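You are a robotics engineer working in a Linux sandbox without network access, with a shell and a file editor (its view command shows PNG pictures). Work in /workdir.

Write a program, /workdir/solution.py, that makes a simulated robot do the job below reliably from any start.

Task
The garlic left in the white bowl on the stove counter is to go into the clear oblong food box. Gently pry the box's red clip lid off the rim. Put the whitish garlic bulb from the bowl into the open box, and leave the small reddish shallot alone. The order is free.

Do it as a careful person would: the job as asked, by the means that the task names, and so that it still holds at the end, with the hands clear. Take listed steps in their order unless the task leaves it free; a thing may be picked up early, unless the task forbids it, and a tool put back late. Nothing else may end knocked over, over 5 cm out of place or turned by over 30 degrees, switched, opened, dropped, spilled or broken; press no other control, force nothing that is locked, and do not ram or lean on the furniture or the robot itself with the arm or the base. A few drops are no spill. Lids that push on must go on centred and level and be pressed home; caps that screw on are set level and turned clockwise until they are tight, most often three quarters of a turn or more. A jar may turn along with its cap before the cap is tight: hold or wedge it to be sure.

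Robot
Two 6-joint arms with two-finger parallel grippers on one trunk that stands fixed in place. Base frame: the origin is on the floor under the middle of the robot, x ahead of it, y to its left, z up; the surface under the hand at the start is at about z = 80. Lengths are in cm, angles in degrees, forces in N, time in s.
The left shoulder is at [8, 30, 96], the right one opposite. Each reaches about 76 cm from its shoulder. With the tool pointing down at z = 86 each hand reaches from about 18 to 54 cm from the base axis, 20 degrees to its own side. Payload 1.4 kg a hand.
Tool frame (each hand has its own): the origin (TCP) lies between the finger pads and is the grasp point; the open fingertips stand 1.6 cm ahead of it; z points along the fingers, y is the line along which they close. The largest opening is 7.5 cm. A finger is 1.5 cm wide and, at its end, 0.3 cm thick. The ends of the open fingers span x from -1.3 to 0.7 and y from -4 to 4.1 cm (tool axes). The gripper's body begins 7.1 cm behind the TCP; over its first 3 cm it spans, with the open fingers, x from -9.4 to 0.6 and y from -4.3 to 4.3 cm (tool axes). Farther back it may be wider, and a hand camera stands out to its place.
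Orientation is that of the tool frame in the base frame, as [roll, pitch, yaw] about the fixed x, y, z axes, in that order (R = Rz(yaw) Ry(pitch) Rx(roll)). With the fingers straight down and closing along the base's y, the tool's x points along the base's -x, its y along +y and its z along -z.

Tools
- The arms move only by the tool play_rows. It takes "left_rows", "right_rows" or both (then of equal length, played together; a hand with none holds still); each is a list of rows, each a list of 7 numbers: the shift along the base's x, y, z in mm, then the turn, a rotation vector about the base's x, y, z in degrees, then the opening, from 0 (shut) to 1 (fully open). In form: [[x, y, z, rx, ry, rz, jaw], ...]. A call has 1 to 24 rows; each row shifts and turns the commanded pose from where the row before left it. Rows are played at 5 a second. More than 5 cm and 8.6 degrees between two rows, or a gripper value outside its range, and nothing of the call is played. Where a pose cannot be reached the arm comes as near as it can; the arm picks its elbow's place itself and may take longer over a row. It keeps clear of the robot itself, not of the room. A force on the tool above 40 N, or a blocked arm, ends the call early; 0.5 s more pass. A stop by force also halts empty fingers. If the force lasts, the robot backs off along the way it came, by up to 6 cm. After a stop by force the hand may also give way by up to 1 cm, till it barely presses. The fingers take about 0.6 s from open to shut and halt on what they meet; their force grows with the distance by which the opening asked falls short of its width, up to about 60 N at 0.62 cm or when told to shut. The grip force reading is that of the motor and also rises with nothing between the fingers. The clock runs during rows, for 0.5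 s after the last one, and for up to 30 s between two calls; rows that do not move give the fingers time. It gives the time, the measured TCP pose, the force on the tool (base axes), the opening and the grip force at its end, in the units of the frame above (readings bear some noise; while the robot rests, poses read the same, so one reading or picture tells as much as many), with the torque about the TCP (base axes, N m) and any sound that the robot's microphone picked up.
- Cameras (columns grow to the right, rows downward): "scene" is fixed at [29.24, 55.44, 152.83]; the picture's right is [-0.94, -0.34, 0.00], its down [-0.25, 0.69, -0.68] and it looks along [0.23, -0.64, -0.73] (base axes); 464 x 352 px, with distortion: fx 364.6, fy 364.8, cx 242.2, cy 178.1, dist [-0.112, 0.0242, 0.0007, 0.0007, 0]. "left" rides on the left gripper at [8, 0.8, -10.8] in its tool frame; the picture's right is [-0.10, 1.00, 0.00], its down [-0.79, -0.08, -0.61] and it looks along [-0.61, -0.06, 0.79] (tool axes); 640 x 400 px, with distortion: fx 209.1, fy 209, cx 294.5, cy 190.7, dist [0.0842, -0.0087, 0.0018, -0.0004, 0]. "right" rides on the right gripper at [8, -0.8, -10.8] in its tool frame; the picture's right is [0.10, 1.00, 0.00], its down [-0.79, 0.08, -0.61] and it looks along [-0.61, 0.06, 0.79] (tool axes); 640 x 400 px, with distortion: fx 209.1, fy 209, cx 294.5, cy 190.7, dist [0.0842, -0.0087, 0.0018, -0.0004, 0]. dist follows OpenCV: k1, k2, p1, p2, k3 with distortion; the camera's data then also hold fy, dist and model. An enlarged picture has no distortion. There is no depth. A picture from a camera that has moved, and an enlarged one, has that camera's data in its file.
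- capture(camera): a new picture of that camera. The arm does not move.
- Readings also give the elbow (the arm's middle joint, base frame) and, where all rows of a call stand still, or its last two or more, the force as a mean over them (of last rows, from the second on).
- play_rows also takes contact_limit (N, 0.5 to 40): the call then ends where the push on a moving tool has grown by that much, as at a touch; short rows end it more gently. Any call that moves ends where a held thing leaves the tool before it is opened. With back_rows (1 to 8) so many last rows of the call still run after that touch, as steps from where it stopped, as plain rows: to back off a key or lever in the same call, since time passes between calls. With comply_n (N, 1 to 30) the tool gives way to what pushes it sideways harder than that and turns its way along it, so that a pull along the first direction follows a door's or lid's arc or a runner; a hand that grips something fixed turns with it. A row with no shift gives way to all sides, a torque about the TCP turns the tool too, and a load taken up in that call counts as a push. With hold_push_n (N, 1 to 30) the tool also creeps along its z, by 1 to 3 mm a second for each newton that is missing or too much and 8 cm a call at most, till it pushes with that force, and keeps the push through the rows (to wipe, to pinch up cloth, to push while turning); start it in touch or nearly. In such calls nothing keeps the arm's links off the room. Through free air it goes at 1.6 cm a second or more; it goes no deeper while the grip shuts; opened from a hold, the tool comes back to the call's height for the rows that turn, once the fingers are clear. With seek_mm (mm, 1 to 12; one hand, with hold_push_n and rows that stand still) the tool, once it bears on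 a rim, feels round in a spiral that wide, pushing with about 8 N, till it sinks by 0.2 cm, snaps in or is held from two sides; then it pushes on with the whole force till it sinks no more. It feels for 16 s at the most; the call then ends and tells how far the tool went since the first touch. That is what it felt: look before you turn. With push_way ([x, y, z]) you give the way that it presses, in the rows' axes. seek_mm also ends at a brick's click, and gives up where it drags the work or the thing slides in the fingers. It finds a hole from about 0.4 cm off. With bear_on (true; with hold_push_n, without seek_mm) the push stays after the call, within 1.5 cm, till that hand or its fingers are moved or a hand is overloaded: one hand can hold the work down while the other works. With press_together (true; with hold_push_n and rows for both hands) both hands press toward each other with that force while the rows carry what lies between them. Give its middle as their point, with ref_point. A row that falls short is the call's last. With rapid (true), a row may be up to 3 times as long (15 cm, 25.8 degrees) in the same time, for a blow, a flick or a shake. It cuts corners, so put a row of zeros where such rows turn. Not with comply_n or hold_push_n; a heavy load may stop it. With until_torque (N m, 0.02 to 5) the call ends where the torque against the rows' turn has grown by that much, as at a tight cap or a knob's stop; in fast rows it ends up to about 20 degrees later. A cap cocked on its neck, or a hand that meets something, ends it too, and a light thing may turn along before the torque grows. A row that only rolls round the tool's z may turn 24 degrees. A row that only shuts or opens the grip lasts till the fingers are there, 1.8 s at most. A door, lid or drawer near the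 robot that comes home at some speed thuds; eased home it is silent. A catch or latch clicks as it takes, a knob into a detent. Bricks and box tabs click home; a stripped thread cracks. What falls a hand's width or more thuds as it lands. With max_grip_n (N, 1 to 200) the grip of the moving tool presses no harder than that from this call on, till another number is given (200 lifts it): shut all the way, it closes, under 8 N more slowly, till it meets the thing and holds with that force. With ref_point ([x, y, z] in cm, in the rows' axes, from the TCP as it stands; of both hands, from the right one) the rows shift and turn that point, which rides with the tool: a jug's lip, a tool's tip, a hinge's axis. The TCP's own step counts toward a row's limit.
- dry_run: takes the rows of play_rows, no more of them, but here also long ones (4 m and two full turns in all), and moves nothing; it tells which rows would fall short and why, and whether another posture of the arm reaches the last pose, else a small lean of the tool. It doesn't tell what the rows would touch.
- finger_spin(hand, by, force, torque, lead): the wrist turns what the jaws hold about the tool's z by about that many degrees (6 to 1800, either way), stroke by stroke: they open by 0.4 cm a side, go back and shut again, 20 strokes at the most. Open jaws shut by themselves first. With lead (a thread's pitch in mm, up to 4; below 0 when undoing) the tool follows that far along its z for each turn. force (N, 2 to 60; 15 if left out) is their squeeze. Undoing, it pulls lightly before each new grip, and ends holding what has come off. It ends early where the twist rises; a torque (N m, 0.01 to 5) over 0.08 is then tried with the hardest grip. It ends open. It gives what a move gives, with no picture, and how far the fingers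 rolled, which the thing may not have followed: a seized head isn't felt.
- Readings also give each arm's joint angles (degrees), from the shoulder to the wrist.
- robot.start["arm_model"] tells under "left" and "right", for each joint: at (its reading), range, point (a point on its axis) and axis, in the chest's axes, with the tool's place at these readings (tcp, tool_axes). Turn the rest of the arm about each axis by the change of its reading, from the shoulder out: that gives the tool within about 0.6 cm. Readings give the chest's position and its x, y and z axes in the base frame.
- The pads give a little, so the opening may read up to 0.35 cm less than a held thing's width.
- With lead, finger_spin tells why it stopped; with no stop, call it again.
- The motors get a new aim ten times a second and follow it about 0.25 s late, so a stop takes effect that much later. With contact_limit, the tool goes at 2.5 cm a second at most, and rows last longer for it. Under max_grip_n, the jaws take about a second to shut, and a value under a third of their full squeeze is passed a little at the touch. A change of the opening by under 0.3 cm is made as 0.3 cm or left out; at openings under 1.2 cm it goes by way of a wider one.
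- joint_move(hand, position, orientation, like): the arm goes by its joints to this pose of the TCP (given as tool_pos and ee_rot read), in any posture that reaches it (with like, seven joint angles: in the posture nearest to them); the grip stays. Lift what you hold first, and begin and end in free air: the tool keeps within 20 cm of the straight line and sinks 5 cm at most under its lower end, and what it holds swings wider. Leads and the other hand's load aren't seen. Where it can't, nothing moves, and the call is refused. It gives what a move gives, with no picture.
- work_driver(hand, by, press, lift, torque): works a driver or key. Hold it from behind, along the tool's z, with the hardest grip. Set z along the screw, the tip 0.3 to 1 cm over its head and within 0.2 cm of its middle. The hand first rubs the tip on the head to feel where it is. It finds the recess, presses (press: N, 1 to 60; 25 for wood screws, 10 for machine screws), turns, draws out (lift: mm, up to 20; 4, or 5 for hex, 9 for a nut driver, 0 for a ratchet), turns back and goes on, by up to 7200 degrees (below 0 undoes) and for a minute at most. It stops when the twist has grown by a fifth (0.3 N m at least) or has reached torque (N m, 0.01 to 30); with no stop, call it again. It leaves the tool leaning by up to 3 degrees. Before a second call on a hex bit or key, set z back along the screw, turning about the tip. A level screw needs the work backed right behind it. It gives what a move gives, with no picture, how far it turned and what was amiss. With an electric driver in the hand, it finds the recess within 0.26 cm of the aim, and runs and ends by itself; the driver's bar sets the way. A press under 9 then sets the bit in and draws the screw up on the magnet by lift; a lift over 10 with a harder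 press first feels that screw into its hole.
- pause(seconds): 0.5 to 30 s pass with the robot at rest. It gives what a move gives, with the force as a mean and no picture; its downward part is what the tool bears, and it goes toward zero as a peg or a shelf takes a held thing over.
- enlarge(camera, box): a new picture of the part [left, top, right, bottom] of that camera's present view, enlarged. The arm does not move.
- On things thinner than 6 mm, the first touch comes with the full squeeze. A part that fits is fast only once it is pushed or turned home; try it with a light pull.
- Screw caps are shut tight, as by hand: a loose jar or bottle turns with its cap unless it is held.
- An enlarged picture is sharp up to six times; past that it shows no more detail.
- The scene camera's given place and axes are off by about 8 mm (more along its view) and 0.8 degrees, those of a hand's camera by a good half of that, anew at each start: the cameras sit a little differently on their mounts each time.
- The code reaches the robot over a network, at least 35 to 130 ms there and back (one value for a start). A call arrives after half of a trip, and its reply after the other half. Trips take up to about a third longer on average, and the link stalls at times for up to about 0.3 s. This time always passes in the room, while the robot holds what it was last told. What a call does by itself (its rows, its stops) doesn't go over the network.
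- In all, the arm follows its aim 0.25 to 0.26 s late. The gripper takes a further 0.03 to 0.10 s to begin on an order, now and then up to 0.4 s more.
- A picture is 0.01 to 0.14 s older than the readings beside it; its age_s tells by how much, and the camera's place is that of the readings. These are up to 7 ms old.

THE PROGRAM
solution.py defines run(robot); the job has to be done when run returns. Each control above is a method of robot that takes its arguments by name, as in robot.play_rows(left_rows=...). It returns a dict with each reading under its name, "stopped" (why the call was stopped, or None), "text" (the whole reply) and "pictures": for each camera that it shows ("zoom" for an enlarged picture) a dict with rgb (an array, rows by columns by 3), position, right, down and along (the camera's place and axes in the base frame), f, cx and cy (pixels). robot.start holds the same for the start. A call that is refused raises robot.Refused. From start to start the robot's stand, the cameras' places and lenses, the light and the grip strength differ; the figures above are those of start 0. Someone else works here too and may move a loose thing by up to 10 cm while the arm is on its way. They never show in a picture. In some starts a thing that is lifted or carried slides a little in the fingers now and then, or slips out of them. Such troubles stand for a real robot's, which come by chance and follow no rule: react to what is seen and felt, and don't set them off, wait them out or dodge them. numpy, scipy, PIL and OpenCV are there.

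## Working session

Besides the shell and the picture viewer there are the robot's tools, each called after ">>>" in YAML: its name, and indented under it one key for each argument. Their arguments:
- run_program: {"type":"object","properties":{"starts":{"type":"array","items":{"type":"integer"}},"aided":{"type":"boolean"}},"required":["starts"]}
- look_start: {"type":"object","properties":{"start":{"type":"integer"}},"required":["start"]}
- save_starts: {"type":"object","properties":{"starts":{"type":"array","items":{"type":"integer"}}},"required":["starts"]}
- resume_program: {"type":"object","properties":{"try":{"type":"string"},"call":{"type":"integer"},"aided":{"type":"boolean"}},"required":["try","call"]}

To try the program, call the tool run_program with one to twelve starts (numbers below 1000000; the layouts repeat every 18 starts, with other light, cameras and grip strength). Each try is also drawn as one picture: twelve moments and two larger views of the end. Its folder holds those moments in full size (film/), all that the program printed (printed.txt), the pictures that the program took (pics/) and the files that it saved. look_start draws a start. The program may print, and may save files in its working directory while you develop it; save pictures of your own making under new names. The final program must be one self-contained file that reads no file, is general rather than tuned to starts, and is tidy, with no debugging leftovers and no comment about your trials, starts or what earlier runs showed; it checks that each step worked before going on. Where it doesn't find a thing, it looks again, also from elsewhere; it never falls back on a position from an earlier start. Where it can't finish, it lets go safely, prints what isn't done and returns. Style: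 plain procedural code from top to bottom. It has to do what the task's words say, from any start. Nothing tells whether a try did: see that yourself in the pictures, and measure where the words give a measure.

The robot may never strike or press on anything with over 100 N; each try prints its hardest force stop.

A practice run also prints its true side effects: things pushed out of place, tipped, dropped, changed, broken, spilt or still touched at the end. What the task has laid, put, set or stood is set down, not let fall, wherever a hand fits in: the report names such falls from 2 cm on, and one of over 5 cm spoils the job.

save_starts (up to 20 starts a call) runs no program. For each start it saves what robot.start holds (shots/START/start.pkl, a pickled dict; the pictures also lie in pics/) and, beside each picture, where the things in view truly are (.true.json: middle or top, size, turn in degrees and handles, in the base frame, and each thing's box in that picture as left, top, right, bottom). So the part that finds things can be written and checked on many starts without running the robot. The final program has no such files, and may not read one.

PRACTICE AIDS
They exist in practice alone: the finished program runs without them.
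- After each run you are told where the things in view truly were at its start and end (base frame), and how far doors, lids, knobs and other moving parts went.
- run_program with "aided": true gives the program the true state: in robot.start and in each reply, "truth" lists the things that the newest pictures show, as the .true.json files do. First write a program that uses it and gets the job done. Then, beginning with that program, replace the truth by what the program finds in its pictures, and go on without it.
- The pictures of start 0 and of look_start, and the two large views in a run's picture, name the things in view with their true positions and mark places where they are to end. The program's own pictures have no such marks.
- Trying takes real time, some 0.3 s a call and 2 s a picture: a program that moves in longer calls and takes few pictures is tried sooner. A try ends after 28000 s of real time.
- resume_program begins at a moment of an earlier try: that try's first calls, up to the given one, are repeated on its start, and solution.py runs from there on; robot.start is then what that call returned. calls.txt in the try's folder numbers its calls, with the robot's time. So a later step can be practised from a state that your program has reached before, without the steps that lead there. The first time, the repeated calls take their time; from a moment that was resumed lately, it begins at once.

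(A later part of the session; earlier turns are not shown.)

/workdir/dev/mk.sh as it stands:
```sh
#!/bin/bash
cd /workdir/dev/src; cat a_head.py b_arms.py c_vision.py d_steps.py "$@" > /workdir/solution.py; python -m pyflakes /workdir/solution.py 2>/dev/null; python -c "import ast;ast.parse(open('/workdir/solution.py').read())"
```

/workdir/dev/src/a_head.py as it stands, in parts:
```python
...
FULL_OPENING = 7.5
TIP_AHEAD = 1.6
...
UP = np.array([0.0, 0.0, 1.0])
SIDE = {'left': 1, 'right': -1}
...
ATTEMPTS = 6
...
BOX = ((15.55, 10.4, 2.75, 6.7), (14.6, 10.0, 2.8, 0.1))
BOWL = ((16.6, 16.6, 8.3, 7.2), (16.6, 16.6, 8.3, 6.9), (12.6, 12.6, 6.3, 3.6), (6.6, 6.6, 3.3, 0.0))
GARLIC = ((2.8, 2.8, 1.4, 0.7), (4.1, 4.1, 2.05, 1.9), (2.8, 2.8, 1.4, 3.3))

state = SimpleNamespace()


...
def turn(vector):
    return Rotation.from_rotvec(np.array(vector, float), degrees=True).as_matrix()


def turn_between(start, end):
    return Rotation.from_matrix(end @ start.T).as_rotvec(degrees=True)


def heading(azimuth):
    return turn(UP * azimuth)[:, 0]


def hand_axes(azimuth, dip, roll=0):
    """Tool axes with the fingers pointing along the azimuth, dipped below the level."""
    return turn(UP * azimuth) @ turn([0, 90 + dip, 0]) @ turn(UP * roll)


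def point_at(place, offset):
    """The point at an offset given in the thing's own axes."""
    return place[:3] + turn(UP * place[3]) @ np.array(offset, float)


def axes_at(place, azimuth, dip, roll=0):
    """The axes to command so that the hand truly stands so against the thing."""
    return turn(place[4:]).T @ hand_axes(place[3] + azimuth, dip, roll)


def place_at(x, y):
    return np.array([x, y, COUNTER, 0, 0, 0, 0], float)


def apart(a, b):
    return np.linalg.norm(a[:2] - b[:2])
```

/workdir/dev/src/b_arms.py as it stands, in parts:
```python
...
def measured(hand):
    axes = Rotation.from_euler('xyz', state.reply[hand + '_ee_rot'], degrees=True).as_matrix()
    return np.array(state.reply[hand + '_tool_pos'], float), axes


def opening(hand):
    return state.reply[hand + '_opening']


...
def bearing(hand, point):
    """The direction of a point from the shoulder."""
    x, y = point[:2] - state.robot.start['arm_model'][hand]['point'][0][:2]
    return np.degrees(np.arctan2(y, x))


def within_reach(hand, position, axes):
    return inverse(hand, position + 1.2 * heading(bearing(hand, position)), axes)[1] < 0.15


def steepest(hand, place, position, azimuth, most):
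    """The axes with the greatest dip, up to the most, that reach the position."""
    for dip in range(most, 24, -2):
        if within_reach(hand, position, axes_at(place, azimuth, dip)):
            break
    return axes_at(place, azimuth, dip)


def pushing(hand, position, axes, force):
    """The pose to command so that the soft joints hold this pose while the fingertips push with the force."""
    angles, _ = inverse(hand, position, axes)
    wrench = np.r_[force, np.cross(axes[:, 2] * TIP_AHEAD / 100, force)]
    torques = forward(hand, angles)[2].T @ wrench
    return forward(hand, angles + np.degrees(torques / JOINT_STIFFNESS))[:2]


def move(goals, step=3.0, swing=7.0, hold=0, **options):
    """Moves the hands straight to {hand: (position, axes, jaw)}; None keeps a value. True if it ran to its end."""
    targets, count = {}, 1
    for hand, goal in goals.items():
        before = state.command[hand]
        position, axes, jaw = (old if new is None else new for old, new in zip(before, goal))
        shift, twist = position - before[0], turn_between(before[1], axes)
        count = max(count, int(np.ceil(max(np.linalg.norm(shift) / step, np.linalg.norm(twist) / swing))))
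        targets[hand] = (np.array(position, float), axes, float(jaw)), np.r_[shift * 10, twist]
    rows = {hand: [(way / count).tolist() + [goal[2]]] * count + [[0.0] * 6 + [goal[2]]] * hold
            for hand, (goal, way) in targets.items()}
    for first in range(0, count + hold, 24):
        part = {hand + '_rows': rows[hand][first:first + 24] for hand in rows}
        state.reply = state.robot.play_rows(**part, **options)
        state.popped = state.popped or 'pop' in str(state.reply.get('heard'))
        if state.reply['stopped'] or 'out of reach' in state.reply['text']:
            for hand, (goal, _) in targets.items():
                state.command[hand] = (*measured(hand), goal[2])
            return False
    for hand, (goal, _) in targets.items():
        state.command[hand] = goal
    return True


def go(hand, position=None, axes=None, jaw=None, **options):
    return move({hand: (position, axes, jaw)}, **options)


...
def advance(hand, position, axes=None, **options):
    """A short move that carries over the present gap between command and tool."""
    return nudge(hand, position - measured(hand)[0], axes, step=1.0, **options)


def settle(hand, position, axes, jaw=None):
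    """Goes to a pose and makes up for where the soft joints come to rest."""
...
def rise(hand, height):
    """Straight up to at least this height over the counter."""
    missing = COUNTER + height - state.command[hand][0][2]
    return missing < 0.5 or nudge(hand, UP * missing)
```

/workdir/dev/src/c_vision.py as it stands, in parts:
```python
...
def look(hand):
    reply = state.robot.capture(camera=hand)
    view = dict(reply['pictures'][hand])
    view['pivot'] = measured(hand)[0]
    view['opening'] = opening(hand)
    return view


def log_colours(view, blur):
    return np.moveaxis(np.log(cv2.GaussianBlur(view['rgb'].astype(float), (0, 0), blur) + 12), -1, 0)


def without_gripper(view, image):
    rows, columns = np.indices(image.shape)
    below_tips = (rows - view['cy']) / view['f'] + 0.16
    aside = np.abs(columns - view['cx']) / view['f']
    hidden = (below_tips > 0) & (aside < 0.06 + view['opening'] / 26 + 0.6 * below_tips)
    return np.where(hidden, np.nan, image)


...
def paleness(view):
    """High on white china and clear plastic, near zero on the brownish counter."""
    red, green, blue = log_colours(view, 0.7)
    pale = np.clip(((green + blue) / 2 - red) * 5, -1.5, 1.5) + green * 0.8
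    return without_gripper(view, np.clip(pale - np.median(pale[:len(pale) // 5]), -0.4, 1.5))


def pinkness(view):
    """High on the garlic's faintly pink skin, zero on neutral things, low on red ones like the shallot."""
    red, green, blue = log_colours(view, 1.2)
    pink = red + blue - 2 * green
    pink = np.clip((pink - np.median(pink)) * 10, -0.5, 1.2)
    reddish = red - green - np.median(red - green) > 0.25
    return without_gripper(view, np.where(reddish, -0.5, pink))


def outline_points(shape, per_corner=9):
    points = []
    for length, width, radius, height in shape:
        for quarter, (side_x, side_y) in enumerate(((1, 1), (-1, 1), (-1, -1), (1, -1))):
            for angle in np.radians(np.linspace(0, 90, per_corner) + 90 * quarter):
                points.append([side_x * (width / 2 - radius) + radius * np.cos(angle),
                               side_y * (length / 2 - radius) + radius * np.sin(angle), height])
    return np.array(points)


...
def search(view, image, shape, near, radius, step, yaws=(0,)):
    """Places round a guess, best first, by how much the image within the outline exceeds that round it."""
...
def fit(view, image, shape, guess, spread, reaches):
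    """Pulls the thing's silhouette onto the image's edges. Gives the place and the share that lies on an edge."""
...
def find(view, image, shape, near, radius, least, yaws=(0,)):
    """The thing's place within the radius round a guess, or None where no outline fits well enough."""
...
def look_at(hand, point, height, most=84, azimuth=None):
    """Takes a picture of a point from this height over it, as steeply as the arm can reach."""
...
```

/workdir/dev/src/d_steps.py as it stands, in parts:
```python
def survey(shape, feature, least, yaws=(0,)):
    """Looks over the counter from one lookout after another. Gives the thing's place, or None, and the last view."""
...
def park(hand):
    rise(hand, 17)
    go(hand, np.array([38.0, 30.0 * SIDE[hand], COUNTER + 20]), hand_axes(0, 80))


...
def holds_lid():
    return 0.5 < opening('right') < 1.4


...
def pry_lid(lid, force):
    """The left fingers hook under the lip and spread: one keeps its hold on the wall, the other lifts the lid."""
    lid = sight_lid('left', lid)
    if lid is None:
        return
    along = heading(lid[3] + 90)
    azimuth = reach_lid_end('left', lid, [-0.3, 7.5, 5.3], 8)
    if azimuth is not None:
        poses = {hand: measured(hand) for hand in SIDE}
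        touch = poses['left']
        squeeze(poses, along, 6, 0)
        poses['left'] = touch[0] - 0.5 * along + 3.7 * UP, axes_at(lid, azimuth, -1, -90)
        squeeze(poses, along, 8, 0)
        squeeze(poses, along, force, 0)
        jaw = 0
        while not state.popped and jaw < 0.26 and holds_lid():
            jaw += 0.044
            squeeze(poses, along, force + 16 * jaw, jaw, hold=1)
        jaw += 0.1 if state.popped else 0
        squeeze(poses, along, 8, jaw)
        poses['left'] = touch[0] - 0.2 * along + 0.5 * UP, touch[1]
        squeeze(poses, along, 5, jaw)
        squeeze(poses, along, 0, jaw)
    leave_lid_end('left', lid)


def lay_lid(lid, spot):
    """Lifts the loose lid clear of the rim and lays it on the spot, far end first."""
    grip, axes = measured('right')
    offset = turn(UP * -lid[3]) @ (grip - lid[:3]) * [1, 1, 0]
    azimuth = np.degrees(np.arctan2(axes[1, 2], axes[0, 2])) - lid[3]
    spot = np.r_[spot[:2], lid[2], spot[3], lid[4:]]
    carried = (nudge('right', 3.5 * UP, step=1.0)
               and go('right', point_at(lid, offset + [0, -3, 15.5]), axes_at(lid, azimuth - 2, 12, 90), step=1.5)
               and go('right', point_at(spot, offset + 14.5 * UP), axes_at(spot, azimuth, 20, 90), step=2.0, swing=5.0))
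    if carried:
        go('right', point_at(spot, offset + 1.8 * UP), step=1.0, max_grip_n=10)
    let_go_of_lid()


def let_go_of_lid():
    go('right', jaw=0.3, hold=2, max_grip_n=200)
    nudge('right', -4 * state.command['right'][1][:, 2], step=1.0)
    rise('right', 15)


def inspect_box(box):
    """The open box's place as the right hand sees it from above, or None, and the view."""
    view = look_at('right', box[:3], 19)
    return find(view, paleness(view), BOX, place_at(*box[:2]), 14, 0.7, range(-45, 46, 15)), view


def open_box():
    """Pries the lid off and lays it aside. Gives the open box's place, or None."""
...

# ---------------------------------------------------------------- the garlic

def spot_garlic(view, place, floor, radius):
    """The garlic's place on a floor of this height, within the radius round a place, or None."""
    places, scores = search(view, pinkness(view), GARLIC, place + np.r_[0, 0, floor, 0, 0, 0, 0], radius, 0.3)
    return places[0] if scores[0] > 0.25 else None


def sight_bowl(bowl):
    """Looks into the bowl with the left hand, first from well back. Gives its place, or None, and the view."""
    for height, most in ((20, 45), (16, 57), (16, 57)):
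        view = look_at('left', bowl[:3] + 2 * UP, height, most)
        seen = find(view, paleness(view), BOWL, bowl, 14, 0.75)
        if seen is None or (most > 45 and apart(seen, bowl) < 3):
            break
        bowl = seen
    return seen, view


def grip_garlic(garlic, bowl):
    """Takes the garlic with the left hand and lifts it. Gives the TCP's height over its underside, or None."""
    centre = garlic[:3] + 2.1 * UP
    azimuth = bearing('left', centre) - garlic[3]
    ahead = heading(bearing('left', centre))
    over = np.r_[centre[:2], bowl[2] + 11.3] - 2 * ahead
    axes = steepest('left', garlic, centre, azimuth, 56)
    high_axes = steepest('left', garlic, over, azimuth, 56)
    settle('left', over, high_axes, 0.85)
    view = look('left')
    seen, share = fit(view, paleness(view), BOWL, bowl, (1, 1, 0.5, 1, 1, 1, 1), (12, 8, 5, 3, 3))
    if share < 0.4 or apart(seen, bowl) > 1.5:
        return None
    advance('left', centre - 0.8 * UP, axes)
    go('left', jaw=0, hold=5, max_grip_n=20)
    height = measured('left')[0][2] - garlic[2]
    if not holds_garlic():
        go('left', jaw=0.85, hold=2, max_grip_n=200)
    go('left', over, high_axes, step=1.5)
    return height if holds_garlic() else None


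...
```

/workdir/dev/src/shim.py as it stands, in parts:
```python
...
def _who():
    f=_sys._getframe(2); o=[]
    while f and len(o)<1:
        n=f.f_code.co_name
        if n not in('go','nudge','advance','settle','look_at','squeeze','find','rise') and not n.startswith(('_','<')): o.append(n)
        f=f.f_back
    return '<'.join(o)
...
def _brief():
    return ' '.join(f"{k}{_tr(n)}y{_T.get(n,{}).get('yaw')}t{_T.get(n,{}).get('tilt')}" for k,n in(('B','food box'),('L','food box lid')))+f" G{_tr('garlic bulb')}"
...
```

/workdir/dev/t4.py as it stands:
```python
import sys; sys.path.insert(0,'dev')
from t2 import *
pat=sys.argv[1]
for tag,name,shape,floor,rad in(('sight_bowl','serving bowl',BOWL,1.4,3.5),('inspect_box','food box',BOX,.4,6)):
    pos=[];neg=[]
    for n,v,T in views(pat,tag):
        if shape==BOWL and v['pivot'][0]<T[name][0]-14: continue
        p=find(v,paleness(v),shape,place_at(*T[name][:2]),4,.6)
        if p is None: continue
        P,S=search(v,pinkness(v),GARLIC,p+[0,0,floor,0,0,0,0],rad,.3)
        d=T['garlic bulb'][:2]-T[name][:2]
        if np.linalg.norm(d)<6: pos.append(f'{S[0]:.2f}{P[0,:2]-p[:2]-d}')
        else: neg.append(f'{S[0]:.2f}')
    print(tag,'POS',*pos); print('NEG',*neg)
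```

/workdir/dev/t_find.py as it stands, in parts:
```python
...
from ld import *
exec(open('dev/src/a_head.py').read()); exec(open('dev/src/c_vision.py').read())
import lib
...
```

```bash
cd /workdir; python - <<'E'
s=open('dev/src/c_vision.py').read()
a=s.index('def pinkness'); b=s.index('def outline_points')
s=s[:a]+'''def pinkness(view):
    """High on the garlic's light, faintly pink skin; low on neutral or dim things and on red ones like the shallot."""
    red, green, blue = log_colours(view, 1.2)
    pink, light = red + blue - 2 * green, green - np.median(green[:len(green) // 5])
    pink = np.clip(np.minimum((pink - np.median(pink)) * 10, light * 3 + 0.3), -0.5, 1.2)
    reddish = red - green - np.median(red - green) > 0.25
    return without_gripper(view, np.where(reddish, -0.5, pink))


'''+s[b:]
open('dev/src/c_vision.py','w').write(s)

s=open('dev/src/b_arms.py').read()
a=s.index('    for first in range(0, count + hold, 24):'); b=s.index('def go(')
s=s[:a]+'''    for first in range(0, count + hold, 24):
        if not play({hand + '_rows': rows[hand][first:first + 24] for hand in rows}, options):
            for hand, (goal, _) in targets.items():
                state.command[hand] = (*measured(hand), goal[2])
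            return False
    for hand, (goal, _) in targets.items():
        state.command[hand] = goal
    return True


'''+s[b:]
s=s.replace('''def move(goals''','''def play(rows, options):
    try:
        state.reply = state.robot.play_rows(**rows, **options)
    except state.robot.Refused as refusal:
        print('A move was refused:', refusal)
        return False
    state.popped = state.popped or 'pop' in str(state.reply.get('heard'))
    return not state.reply['stopped'] and 'out of reach' not in state.reply['text']


def move(goals''')
open('dev/src/b_arms.py','w').write(s)

s=open('dev/src/d_steps.py').read()
s=s.replace("    rise(hand, 17)\n","    rise(hand, 11)\n").replace("jaw < 0.26","jaw < 0.33").replace("force + 16 * jaw","min(force + 16 * jaw, 23)")
a=s.index("    carried = (nudge"); b=s.index("def let_go_of_lid")
s=s[:a]+'''    way = ((state.command['right'][0] + 3.5 * UP, None, 1.0, 30),
           (point_at(lid, offset + [0, -3, 15.5]), axes_at(lid, azimuth - 2, 12, 90), 1.5, 30),
           (point_at(spot, offset + 14.5 * UP), axes_at(spot, azimuth, 20, 90), 2.0, 30),
           (point_at(spot, offset + 1.8 * UP), None, 1.0, 10))
    for position, axes, step, grip_force in way:
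        if holds_lid():
            go('right', position, axes, step=step, swing=5.0, max_grip_n=grip_force)
    let_go_of_lid()


'''+s[b:]
s=s.replace("rise('right', 15)","rise('right', 13)")
a=s.index("# ---------------------------------------------------------------- the garlic")
s=s[:a]+'''# ---------------------------------------------------------------- the garlic

def spot_garlic(view, place, floor, radius, least):
    """The garlic's place on a floor of this height, within the radius round a place, or None."""
    near = place + np.r_[0, 0, floor, 0, 0, 0, 0]
    places, scores = search(view, pinkness(view), GARLIC, near, radius, max(0.3, radius / 40))
    return places[0] if scores[0] > least else None


def sight_bowl(bowl):
    """Looks into the bowl with the left hand, first from well back. Gives its place, or None, and the view."""
    go('left', jaw=0)
    for height, most in ((20, 45), (16, 57), (16, 57)):
        view = look_at('left', bowl[:3] + 2 * UP, height, most)
        seen = find(view, paleness(view), BOWL, bowl, 14, 0.75)
        if seen is None or (most > 45 and apart(seen, bowl) < 3):
            break
        bowl = seen
    return seen, view


def search_counter(bowl, box):
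    """Looks for the garlic on the counter round the bowl and the box. Gives its place, or None, and the box's."""
    middle = (bowl[:2] + box[:2]) / 2
    for hand, shift in (('left', (-5, 2)), ('right', (-3, -3)), ('left', (-14, 6)), ('right', (-14, -16))):
        region = np.r_[middle + shift, bowl[2:]] if hand == 'left' else place_at(*(middle + shift))
        garlic = spot_garlic(look_at(hand, region[:3], 21, 66), region, 0, 26, 0.35)
        if hand == 'right':
            park('right')
        if garlic is not None:
            garlic = np.r_[garlic[:2], bowl[2:]]
            view = look_at('left', garlic[:3], 17, 63)
            garlic = spot_garlic(view, garlic, 0, 6, 0.5)
        if garlic is not None:
            seen = find(view, paleness(view), BOX, box, 8, 0.7, range(-30, 31, 15))
            return garlic, box if seen is None else seen
        park('left')
    return None, box


def clearance(points, shape, place):
    """How far the points keep out of a thing; below zero where one is in it."""
    *sizes, heights = np.array(sorted(shape, key=lambda level: level[3])).T
    local = (points - place[:3]) @ turn(UP * place[3])
    length, width, radius = (np.interp(local[:, 2], heights, size) for size in sizes)
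    beyond = np.abs(local[:, :2]) - np.c_[width / 2 - radius, length / 2 - radius]
    aside = np.linalg.norm(np.maximum(beyond, 0), axis=1) + np.minimum(beyond.max(axis=1), 0) - radius
    return np.maximum(aside, local[:, 2] - heights[-1]).min()


def clearest_azimuth(garlic, bowl, box):
    """From which way the open left hand best passes the bowl and the box to a garlic on the counter."""
    centre = garlic[:3] + GARLIC_RADIUS * UP
    ratings = {}
    for aside in range(-48, 49, 12):
        azimuth = bearing('left', centre) + aside
        axes = steepest('left', centre, azimuth, 70, garlic)
        if within_reach('left', centre, axes):
            points = centre + OPEN_HAND @ axes.T
            room = min(clearance(points, BOWL, bowl), clearance(points, BOX, box), 1.5)
            ratings[azimuth] = room - 0.01 * abs(aside)
    return max(ratings, key=ratings.get, default=bearing('left', centre))


def holds_garlic():
    return 3.2 < opening('left') < 5.2 and state.command['left'][2] == 0


def grip_garlic(garlic, azimuth, bowl, in_bowl):
    """Takes the garlic with the left hand and lifts it. Gives the pose over it and the pose of the grip, or None."""
    centre = garlic[:3] + GARLIC_RADIUS * UP
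    over = np.r_[centre[:2], bowl[2] + CARRY_HEIGHT] - 4 * heading(azimuth)
    most = 56 if in_bowl else 70
    high_axes = steepest('left', over, azimuth, most, garlic)
    if not settle('left', over, high_axes, 0.85):
        return None
    if in_bowl:
        view = look('left')
        seen, share = fit(view, paleness(view), BOWL, bowl, (1, 1, 0.5, 1, 1, 1, 1), (12, 8, 5, 3, 3))
        if share < 0.5 or apart(seen, bowl) > 1.5:
            return None
    advance('left', centre - 0.6 * UP, steepest('left', centre, azimuth, most, garlic))
    go('left', jaw=0, hold=5, max_grip_n=20)
    grip = measured('left')
    if not holds_garlic():
        go('left', jaw=0.85, hold=2, max_grip_n=200)
    go('left', over, high_axes, step=1.5)
    return ((over, high_axes), grip) if holds_garlic() else None


def release_garlic(over):
    go('left', jaw=min(opening('left') / FULL_OPENING + 0.15, 1), hold=2, max_grip_n=200)
    go('left', *over, step=1.5)


def sight_box(box):
    """Carries the garlic to the left end of the box and looks for the box. Gives its place, or None."""
    for height in (CARRY_HEIGHT, CARRY_HEIGHT + 4, CARRY_HEIGHT + 8):
        beside = np.r_[box[:2], box[2] + height] + 14 * heading(115)
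        go('left', beside, steepest('left', beside, -50, 46, box), step=2.0, swing=5.0)
        if not holds_garlic():
            return None
        view = look('left')
        seen = find(view, paleness(view), BOX, box, 14, 0.7, range(-45, 46, 15))
        if seen is not None:
            return seen
    return None


def set_garlic_down(box, height):
    """Lowers the garlic, held at this height over its underside, onto the floor of the box. True once let go there."""
    over = point_at(box, [0.6, 0, CARRY_HEIGHT - 0.5])
    high_axes = steepest('left', over, box[3] - 15, 54, box)
    go('left', over, high_axes, step=2.0, swing=5.0)
    if not holds_garlic():
        return False
    view = look('left')
    box, share = fit(view, paleness(view), BOX, box, (1.5, 1.5, 0.5, 4, 1, 1, 1), (20, 12, 8, 5, 3, 3))
    down = point_at(box, [0.6, 0, height - 0.3])
    if share < 0.55 or apart(down, over) > 3:
        return False
    advance('left', np.r_[down[:2], measured('left')[0][2] - 1], steepest('left', down, box[3] - 15, 54, box))
    advance('left', down)
    if not holds_garlic():
        return False
    release_garlic((over + UP, high_axes))
    return True


def carry_garlic(garlic, over, grip, box):
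    """Sets the held garlic down in the box or, failing that, back where it was taken."""
    for _ in range(3):
        seen = sight_box(box)
        if seen is not None and set_garlic_down(seen, grip[0][2] - garlic[2]):
            return
        if not holds_garlic():
            print('The garlic slipped out of the fingers.')
            return
    go('left', *over, step=2.0)
    go('left', *grip, step=1.0)
    release_garlic(over)


def fill_box(bowl, box):
    """Brings the garlic from the bowl into the box. True once it is seen to lie there."""
    for _ in range(ATTEMPTS):
        if bowl is None:
            park('left')
            bowl, _ = survey(BOWL, paleness, 0.8)
            park('right')
            if bowl is None:
                print('The bowl is not to be seen.')
                return False
        bowl, view = sight_bowl(bowl)
        if bowl is None:
            continue
        box = np.r_[box[:2], bowl[2], box[3], bowl[4:]]
        garlic = spot_garlic(view, bowl, BOWL_FLOOR, 3.5, 0.2)
        in_bowl = garlic is not None
        if not in_bowl:
            garlic, box = search_counter(bowl, box)
        if garlic is not None:
            azimuth = bearing('left', garlic) if in_bowl else clearest_azimuth(garlic, bowl, box)
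            poses = grip_garlic(garlic, azimuth, bowl, in_bowl)
            if poses is None:
                continue
            carry_garlic(garlic, *poses, box)
        park('left')
        seen, view = inspect_box(box)
        park('right')
        if seen is not None:
            if spot_garlic(view, seen, BOX_FLOOR, 6.5, 0.2) is not None:
                return True
            box = seen
    return False


# ---------------------------------------------------------------- the job

def run(robot):
    state.robot, state.reply, state.popped = robot, robot.start, False
    state.command = {hand: (*measured(hand), 1.0) for hand in SIDE}
    move({hand: (measured(hand)[0] + 8 * UP, None, 0) for hand in SIDE})
    bowl, _ = survey(BOWL, paleness, 0.8)
    box = open_box()
    park('right')
    if box is None:
        print('Not done: the box is not open, and the garlic is still in the bowl.')
    elif fill_box(bowl, box):
        print('Done: the lid is off and the garlic lies in the box.')
        return
    else:
        print('Not done: the lid is off, but the garlic is not seen in the box.')
    park('left')
'''
open('dev/src/d_steps.py','w').write(s)

s=open('dev/src/b_arms.py').read()
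a=s.index('def steepest'); b=s.index('def pushing')
s=s[:a]+'''def steepest(hand, position, azimuth, most, place):
    """The axes with the greatest dip, up to the most, that reach the position; the place tells the hand's lean."""
    for dip in range(most, 24, -2):
        axes = turn(place[4:]).T @ hand_axes(azimuth, dip)
        if within_reach(hand, position, axes):
            break
    return axes


'''+s[b:]
open('dev/src/b_arms.py','w').write(s)
s=open('dev/src/a_head.py').read()
s=s.replace('''
state = SimpleNamespace()''','''GARLIC_RADIUS = 2.1
BOWL_FLOOR = 1.4
BOX_FLOOR = 0.4
CARRY_HEIGHT = 12.0

# Points on the outside of the hand, opened for the garlic, and on its camera (tool axes).
OPEN_HAND = np.array([(0.7, side * (3.5 + back / 3), TIP_AHEAD - back) for side in (-1, 1) for back in range(0, 10, 2)]
                     + [(4.0, 0.0, -10.8), (9.5, 0.0, -10.8)])

state = SimpleNamespace()''')
open('dev/src/a_head.py','w').write(s)
E
dev/mk.sh shim.py; python dev/t4.py '02[12]*'
```

```text
sight_bowl POS 0.37[0. 0.] 0.35[0. 0.] 0.39[0.3 0. ] 0.38[0.3 0. ] 0.37[0.3 0. ] 0.39[0. 0.] 0.41[0. 0.]
NEG 0.00 -0.00 -0.00 0.04 0.02
inspect_box POS 0.27[-0.3  0.1] 0.31[-0.5  0. ] 0.30[-0.1  0.4] 0.36[-0.1  0.4] 0.32[-0.2 -0.1] 0.33[-0.4  0.3]
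NEG 0.15 0.08 0.06 0.05 0.06 0.05 0.08
```

>>> run_program:
  starts: [5,2,17]
  aided: true

```text
start 5: the program ran to its end; ended at 87 s after 61 calls; force stops 0; side effects: none; picture: runs/023_start5/film.png
truly, at the start (base frame, cm): food box middle [51.5, -11.0, 83.4], turned -90.0 degrees; garlic bulb middle [68.5, 6.4, 83.5], turned -90.0 degrees; shallot middle [47.5, 25.0, 81.7], turned -90.0 degrees; food box lid middle [51.5, -11.0, 86.6], turned -90.0 degrees; tomato sauce bottle middle [63.0, 31.2, 91.8], turned -90.0 degrees; sugar jar middle [68.0, 20.5, 90.7], turned -90.0 degrees; annatto oil bottle middle [71.0, -33.5, 91.8], turned -90.0 degrees; sugar jar lid middle [68.0, 20.5, 100.5], turned -90.0 degrees; stock powder jar middle [74.0, 35.8, 91.2], turned -90.0 degrees; pan lid middle [71.5, -13.6, 85.6], turned -90.0 degrees; brown plate middle [71.5, -13.6, 81.7], turned -90.0 degrees; stock powder jar lid middle [74.0, 35.8, 101.5], turned -90.0 degrees; serving bowl middle [68.5, 6.4, 83.6], turned -90.0 degrees; hob right zone button middle [65.0, 64.0, 86.0], slid to -0.0 (shut 0.0, open 0.2)
truly, at the end (base frame, cm): food box middle [51.4, -10.4, 83.4], turned -90.0 degrees; garlic bulb middle [51.6, -10.7, 82.5], turned -82.0 degrees; shallot middle [47.5, 25.0, 81.7], turned -90.0 degrees; food box lid middle [52.1, -32.2, 80.5], turned -116.0 degrees; tomato sauce bottle middle [63.0, 31.2, 91.8], turned -90.0 degrees; sugar jar lid middle [68.0, 20.5, 100.5], turned -90.0 degrees; sugar jar middle [68.0, 20.5, 90.7], turned -90.0 degrees; annatto oil bottle middle [71.0, -33.5, 91.8], turned -90.0 degrees; stock powder jar lid middle [74.0, 35.8, 101.5], turned -90.0 degrees; stock powder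 jar middle [74.0, 35.8, 91.2], turned -90.0 degrees; pan lid middle [71.5, -13.6, 85.6], turned -90.0 degrees; brown plate middle [71.5, -13.6, 81.7], turned -90.0 degrees; serving bowl middle [68.5, 6.4, 83.6], turned -89.0 degrees
truly, parts that move: hob right zone button slides from 0 (shut) to 2 (open) mm: -0 at the start, -0 to -0 on the way, -0 at the end
24 pry_lid pop 0.4
Done: the lid is off and the garlic lies in the box.
t 86.5 looks 13

start 2: the program ran to its end; ended at 88 s after 62 calls; force stops 0; side effects: none; picture: runs/023_start2/film.png
truly, at the start (base frame, cm): food box middle [51.5, -11.0, 83.4], turned -90.0 degrees; garlic bulb middle [68.5, 6.4, 83.5], turned -90.0 degrees; shallot middle [47.5, 25.0, 81.7], turned -90.0 degrees; food box lid middle [51.5, -11.0, 86.6], turned -90.0 degrees; tomato sauce bottle middle [63.0, 31.2, 91.8], turned -90.0 degrees; sugar jar middle [68.0, 20.5, 90.7], turned -90.0 degrees; annatto oil bottle middle [71.0, -33.5, 91.8], turned -90.0 degrees; sugar jar lid middle [68.0, 20.5, 100.5], turned -90.0 degrees; stock powder jar middle [74.0, 35.8, 91.2], turned -90.0 degrees; pan lid middle [71.5, -13.6, 85.6], turned -90.0 degrees; brown plate middle [71.5, -13.6, 81.7], turned -90.0 degrees; stock powder jar lid middle [74.0, 35.8, 101.5], turned -90.0 degrees; serving bowl middle [68.5, 6.4, 83.6], turned -90.0 degrees; hob right zone button middle [65.0, 64.0, 86.0], slid to -0.0 (shut 0.0, open 0.2)
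truly, at the end (base frame, cm): food box middle [51.4, -10.8, 83.4], turned -92.0 degrees; garlic bulb middle [52.4, -11.4, 82.5], turned -87.0 degrees; shallot middle [47.5, 25.0, 81.7], turned -90.0 degrees; food box lid middle [52.2, -32.8, 80.5], turned -118.0 degrees; tomato sauce bottle middle [63.0, 31.2, 91.8], turned -90.0 degrees; sugar jar lid middle [68.0, 20.5, 100.5], turned -90.0 degrees; sugar jar middle [68.0, 20.5, 90.7], turned -90.0 degrees; annatto oil bottle middle [71.0, -33.5, 91.8], turned -90.0 degrees; stock powder jar lid middle [74.0, 35.8, 101.5], turned -90.0 degrees; stock powder jar middle [74.0, 35.8, 91.2], turned -90.0 degrees; pan lid middle [71.5, -13.6, 85.6], turned -90.0 degrees; brown plate middle [71.5, -13.6, 81.7], turned -90.0 degrees; serving bowl middle [68.4, 6.5, 83.6], turned -89.0 degrees
truly, parts that move: hob right zone button slides from 0 (shut) to 2 (open) mm: -0 at the start, -0 to -0 on the way, -0 at the end
25 pry_lid pop 0.39
74 set_garlic_down  STOP ['left hand out of reach, approached as far as the arm can: row 2 (row 2: the arm is stretched; short by
Done: the lid is off and the garlic lies in the box.
t 87.9 looks 13

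start 17: the program ran to its end; ended at 89 s after 62 calls; force stops 0; side effects: none; picture: runs/023_start17/film.png
truly, at the start (base frame, cm): food box middle [51.5, -11.0, 83.4], turned -90.0 degrees; garlic bulb middle [68.5, 6.4, 83.5], turned -90.0 degrees; shallot middle [47.5, 25.0, 81.7], turned -90.0 degrees; food box lid middle [51.5, -11.0, 86.6], turned -90.0 degrees; tomato sauce bottle middle [63.0, 31.2, 91.8], turned -90.0 degrees; sugar jar middle [68.0, 20.5, 90.7], turned -90.0 degrees; annatto oil bottle middle [71.0, -33.5, 91.8], turned -90.0 degrees; sugar jar lid middle [68.0, 20.5, 100.5], turned -90.0 degrees; stock powder jar middle [74.0, 35.8, 91.2], turned -90.0 degrees; pan lid middle [71.5, -13.6, 85.6], turned -90.0 degrees; brown plate middle [71.5, -13.6, 81.7], turned -90.0 degrees; serving bowl middle [68.5, 6.4, 83.6], turned -90.0 degrees; hob right zone button middle [65.0, 64.0, 86.0], slid to -0.0 (shut 0.0, open 0.2)
truly, at the end (base frame, cm): food box middle [50.5, -9.9, 83.4], turned -92.0 degrees; garlic bulb middle [50.6, -10.2, 82.5], turned -87.0 degrees; shallot middle [47.5, 25.0, 81.7], turned -90.0 degrees; food box lid middle [51.7, -30.9, 80.5], turned -118.0 degrees; tomato sauce bottle middle [63.0, 31.2, 91.8], turned -90.0 degrees; sugar jar lid middle [68.0, 20.5, 100.5], turned -90.0 degrees; sugar jar middle [68.0, 20.5, 90.7], turned -90.0 degrees; annatto oil bottle middle [71.0, -33.5, 91.8], turned -90.0 degrees; stock powder jar lid middle [74.0, 35.8, 101.5], turned -90.0 degrees; stock powder jar middle [74.0, 35.8, 91.2], turned -90.0 degrees; pan lid middle [71.5, -13.6, 85.6], turned -90.0 degrees; brown plate middle [71.5, -13.6, 81.7], turned -90.0 degrees;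 serving bowl middle [68.5, 6.4, 83.6], turned -89.0 degrees
truly, parts that move: hob right zone button slides from 0 (shut) to 2 (open) mm: -0 at the start, -0 to -0 on the way, -0 at the end
25 pry_lid pop 0.4
74 set_garlic_down  STOP ['left hand out of reach, approached as far as the arm can: row 2 (row 2: the arm is stretched; short by
Done: the lid is off and the garlic lies in the box.
t 89.3 looks 13
```

```bash
cd /workdir; for s in 17 5; do grep -E -A14 "look 9grip" runs/023_start$s/log.txt | sed 's/ L\[[^G]*G/ G/' | cut -c1-165; done; grep -h -E "garlic \[|fit food box \[" runs/023*/log.txt
```

```text
look 9grip_garlic left
  fit serving bowl [-0.1 -0.1  0.2 -3.8 -2.  -0.4  0. ] d [ 0.4  0.5 -0.3] 0.88
62.0 grip_garlic l[69.   5.7 84.2] o6.38 F[ 2.2 -2.   1.1]  B[ 51.3 -10.1  83.4]y-89.0t0 G[68.5  6.4 83.5] 
65.4 grip_garlic l[69.1  5.7 83.3] o4.07 F[-5.6  2.   1.1]  B[ 51.3 -10.1  83.4]y-89.0t0 G[68.3  5.6 83.5] 
67.8 grip_garlic l[64.7  7.3 91. ] o4.07 F[-8.7  3.8 -3.5]  B[ 51.3 -10.1  83.4]y-89.0t0 G[64.   7.3 91.2] 
70.7 sight_box l[44.6  3.6 92. ] o4.07 F[ 5.1 -1.7 -1.3]  B[ 51.3 -10.1  83.4]y-89.0t0 G[44.1  3.9 92.3] 
look 10sight_box left
  find food box [-0.7 -0.3  0.4 -0.7 -1.  -0.   0.1] [0.91]
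73.3 set_garlic_down l[ 51.  -10.3  92.2] o4.07 F[-6.3  8.1 -2.3]  B[ 51.3 -10.1  83.4]y-89.0t0 G[ 50.2 -10.4  92.4] 
look 11set_garlic_down left
  fit food box [ 0.  -0.2  0.4 -1.4 -1.6 -0.1  0.2] d [0.7 0.1 0. ] 0.84
74.5 set_garlic_down l[ 51.6 -10.8  93. ] o4.07 F[0.3 0.  0.9]  B[ 51.3 -10.1  83.4]y-89.0t0 G[ 50.9 -11.2  93.3]  STOP ['left hand out of reach, approached as far a
77.5 set_garlic_down l[ 52.5 -10.8  82.5] o4.07 F[ 2.5 -3.1  4.1]  B[ 51.2 -10.1  83.4]y-90.0t0 G[ 51.7 -10.9  82.6] 
78.7 release_garlic l[ 52.5 -10.8  82.1] o5.17 F[-0.9 -0.2  4. ]  B[ 51.1 -10.2  83.4]y-90.0t0 G[ 51.3 -11.   82.5] 
80.9 release_garlic l[ 51.2 -10.   90.3] o5.17 F[-0.5  1.6 -2.5]  B[50.5 -9.9 83.4]y-92.0t0 G[ 50.6 -10.2  82.5] 
look 9grip_garlic left
  fit serving bowl [-0.5  0.2  1.  -3.8 -0.2  0.2  0. ] d [ 0.1  0.1 -0.2] 0.97
59.6 grip_garlic l[68.   6.6 84.1] o6.39 F[-8.6  2.2  1.4]  B[ 51.4 -10.3  83.4]y-90.0t0 G[68.5  6.4 83.5] 
63.3 grip_garlic l[68.2  6.5 84.1] o4.06 F[-3.5  1.7  1.5]  B[ 51.4 -10.3  83.4]y-90.0t0 G[68.5  6.4 83.5] 
65.7 grip_garlic l[64.1  8.1 91.7] o4.06 F[-8.   3.1 -3.1]  B[ 51.4 -10.3  83.4]y-90.0t0 G[64.3  8.  91. ] 
68.5 sight_box l[44.2  2.1 92.6] o4.03 F[ 3.  -0.6 -1.9]  B[ 51.4 -10.3  83.4]y-90.0t0 G[44.4  2.3 91.7] 
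look 10sight_box left
  find food box [-0.6 -0.7  1.2 -0.2 -1.6  1.8  0. ] [0.91]
71.0 set_garlic_down l[ 51.2 -10.9  92.8] o4.03 F[-10.6  13.8  -3.4]  B[ 51.4 -10.3  83.4]y-90.0t0 G[ 51.7 -10.6  91.9] 
look 11set_garlic_down left
  fit food box [-0.6 -0.4  1.  -0.4  0.4  0.9  0. ] d [-0.   0.2 -0.2] 0.73
72.2 set_garlic_down l[ 51.1 -10.8  91.8] o4.03 F[-4.5  4.9 -0.4]  B[ 51.4 -10.3  83.4]y-90.0t0 G[ 51.2 -10.6  90.9] 
74.8 set_garlic_down l[ 51.8 -11.1  83.6] o4.03 F[ 3.9 -5.1  2.3]  B[ 51.4 -10.3  83.4]y-90.0t0 G[ 51.9 -10.8  82.6] 
76.5 release_garlic l[ 51.7 -11.1  83.6] o5.12 F[ 0.2 -0.3 -0.2]  B[ 51.4 -10.3  83.4]y-90.0t0 G[ 51.6 -10.8  82.5] 
78.7 release_garlic l[ 51.2 -10.8  92.5] o5.12 F[ 1.5 -1.8 -2.1]  B[ 51.4 -10.4  83.4]y-90.0t0 G[ 51.6 -10.7  82.5] 
  garlic [ 0.2 -0.6] from centre [0.6 0. ] 0.38
  fit food box [ 0.  -0.2  0.4 -1.4 -1.6 -0.1  0.2] d [0.7 0.1 0. ] 0.84
  garlic [-1.1  1.2] from centre [-0.3  0. ] 0.29
  garlic [-0.1  0.7] from centre [0. 0.] 0.39
  fit food box [ 0.1  0.1  0.  -0.3  4.6 -3.1 -0. ] d [ 0.4 -0.2 -0.3] 0.64
  garlic [-0.7  0.2] from centre [ 0.6 -0.6] 0.32
  garlic [-0.3  0.1] from centre [0.3 0. ] 0.4
  fit food box [-0.6 -0.4  1.  -0.4  0.4  0.9  0. ] d [-0.   0.2 -0.2] 0.73
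  garlic [-1.4 -0.1] from centre [0. 0.] 0.29
```

```bash
cd /workdir; python - <<'E'
s=open('dev/src/d_steps.py').read()
s=s.replace('''    if share < 0.55 or apart(down, over) > 3:
        return False
    advance('left', np.r_[down[:2], measured('left')[0][2] - 1], steepest('left', down, box[3] - 15, 54, box))
    advance('left', down)
''','''    if share < 0.45 or apart(down, over) > 3:
        return False
    advance('left', np.r_[down[:2], measured('left')[0][2] - 1.5])
    if holds_garlic():
        advance('left', down, steepest('left', down, box[3] - 15, 54, box))
''')
open('dev/src/d_steps.py','w').write(s)
E
cat > dev/src/drop.py <<'E'

# ======== dev: let go of the garlic once on the way, to practise the recovery
_move3=move; _drop={}
def _move4(g,*a,**k):
    w=_who()
    if 'plan' not in _drop:
        rng=np.random.default_rng(int(abs(state.robot.start['pictures']['scene']['position'][0])*1000))
        _drop['plan']=PLAN(rng); print('plan',_drop['plan'])
    if not _drop.get('done') and w==_drop['plan'][0] and 'left' in g and g['left'][0] is not None and holds_garlic():
        _drop['done']=True; f=_drop['plan'][1]; p0,R0,_=state.command['left']; p,R,_=g['left']
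        _move3({'left':(p0+(p-p0)*f,turn(turn_between(R0,R)*f)@R0,0)},*a,**k)
        _move3({'left':(None,None,.8)},hold=2); _move3({'left':(None,None,0)},hold=2,max_grip_n=200); print('dropped at',_brief()); return False
    return _move3(g,*a,**k)
move=_move4
def PLAN(rng): return ('sight_box',round(rng.uniform(.15,.6),2)) if rng.random()<.5 else ('set_garlic_down',round(rng.uniform(.2,.5),2))
E
dev/mk.sh shim.py drop.py
```

```text
(no output)
```

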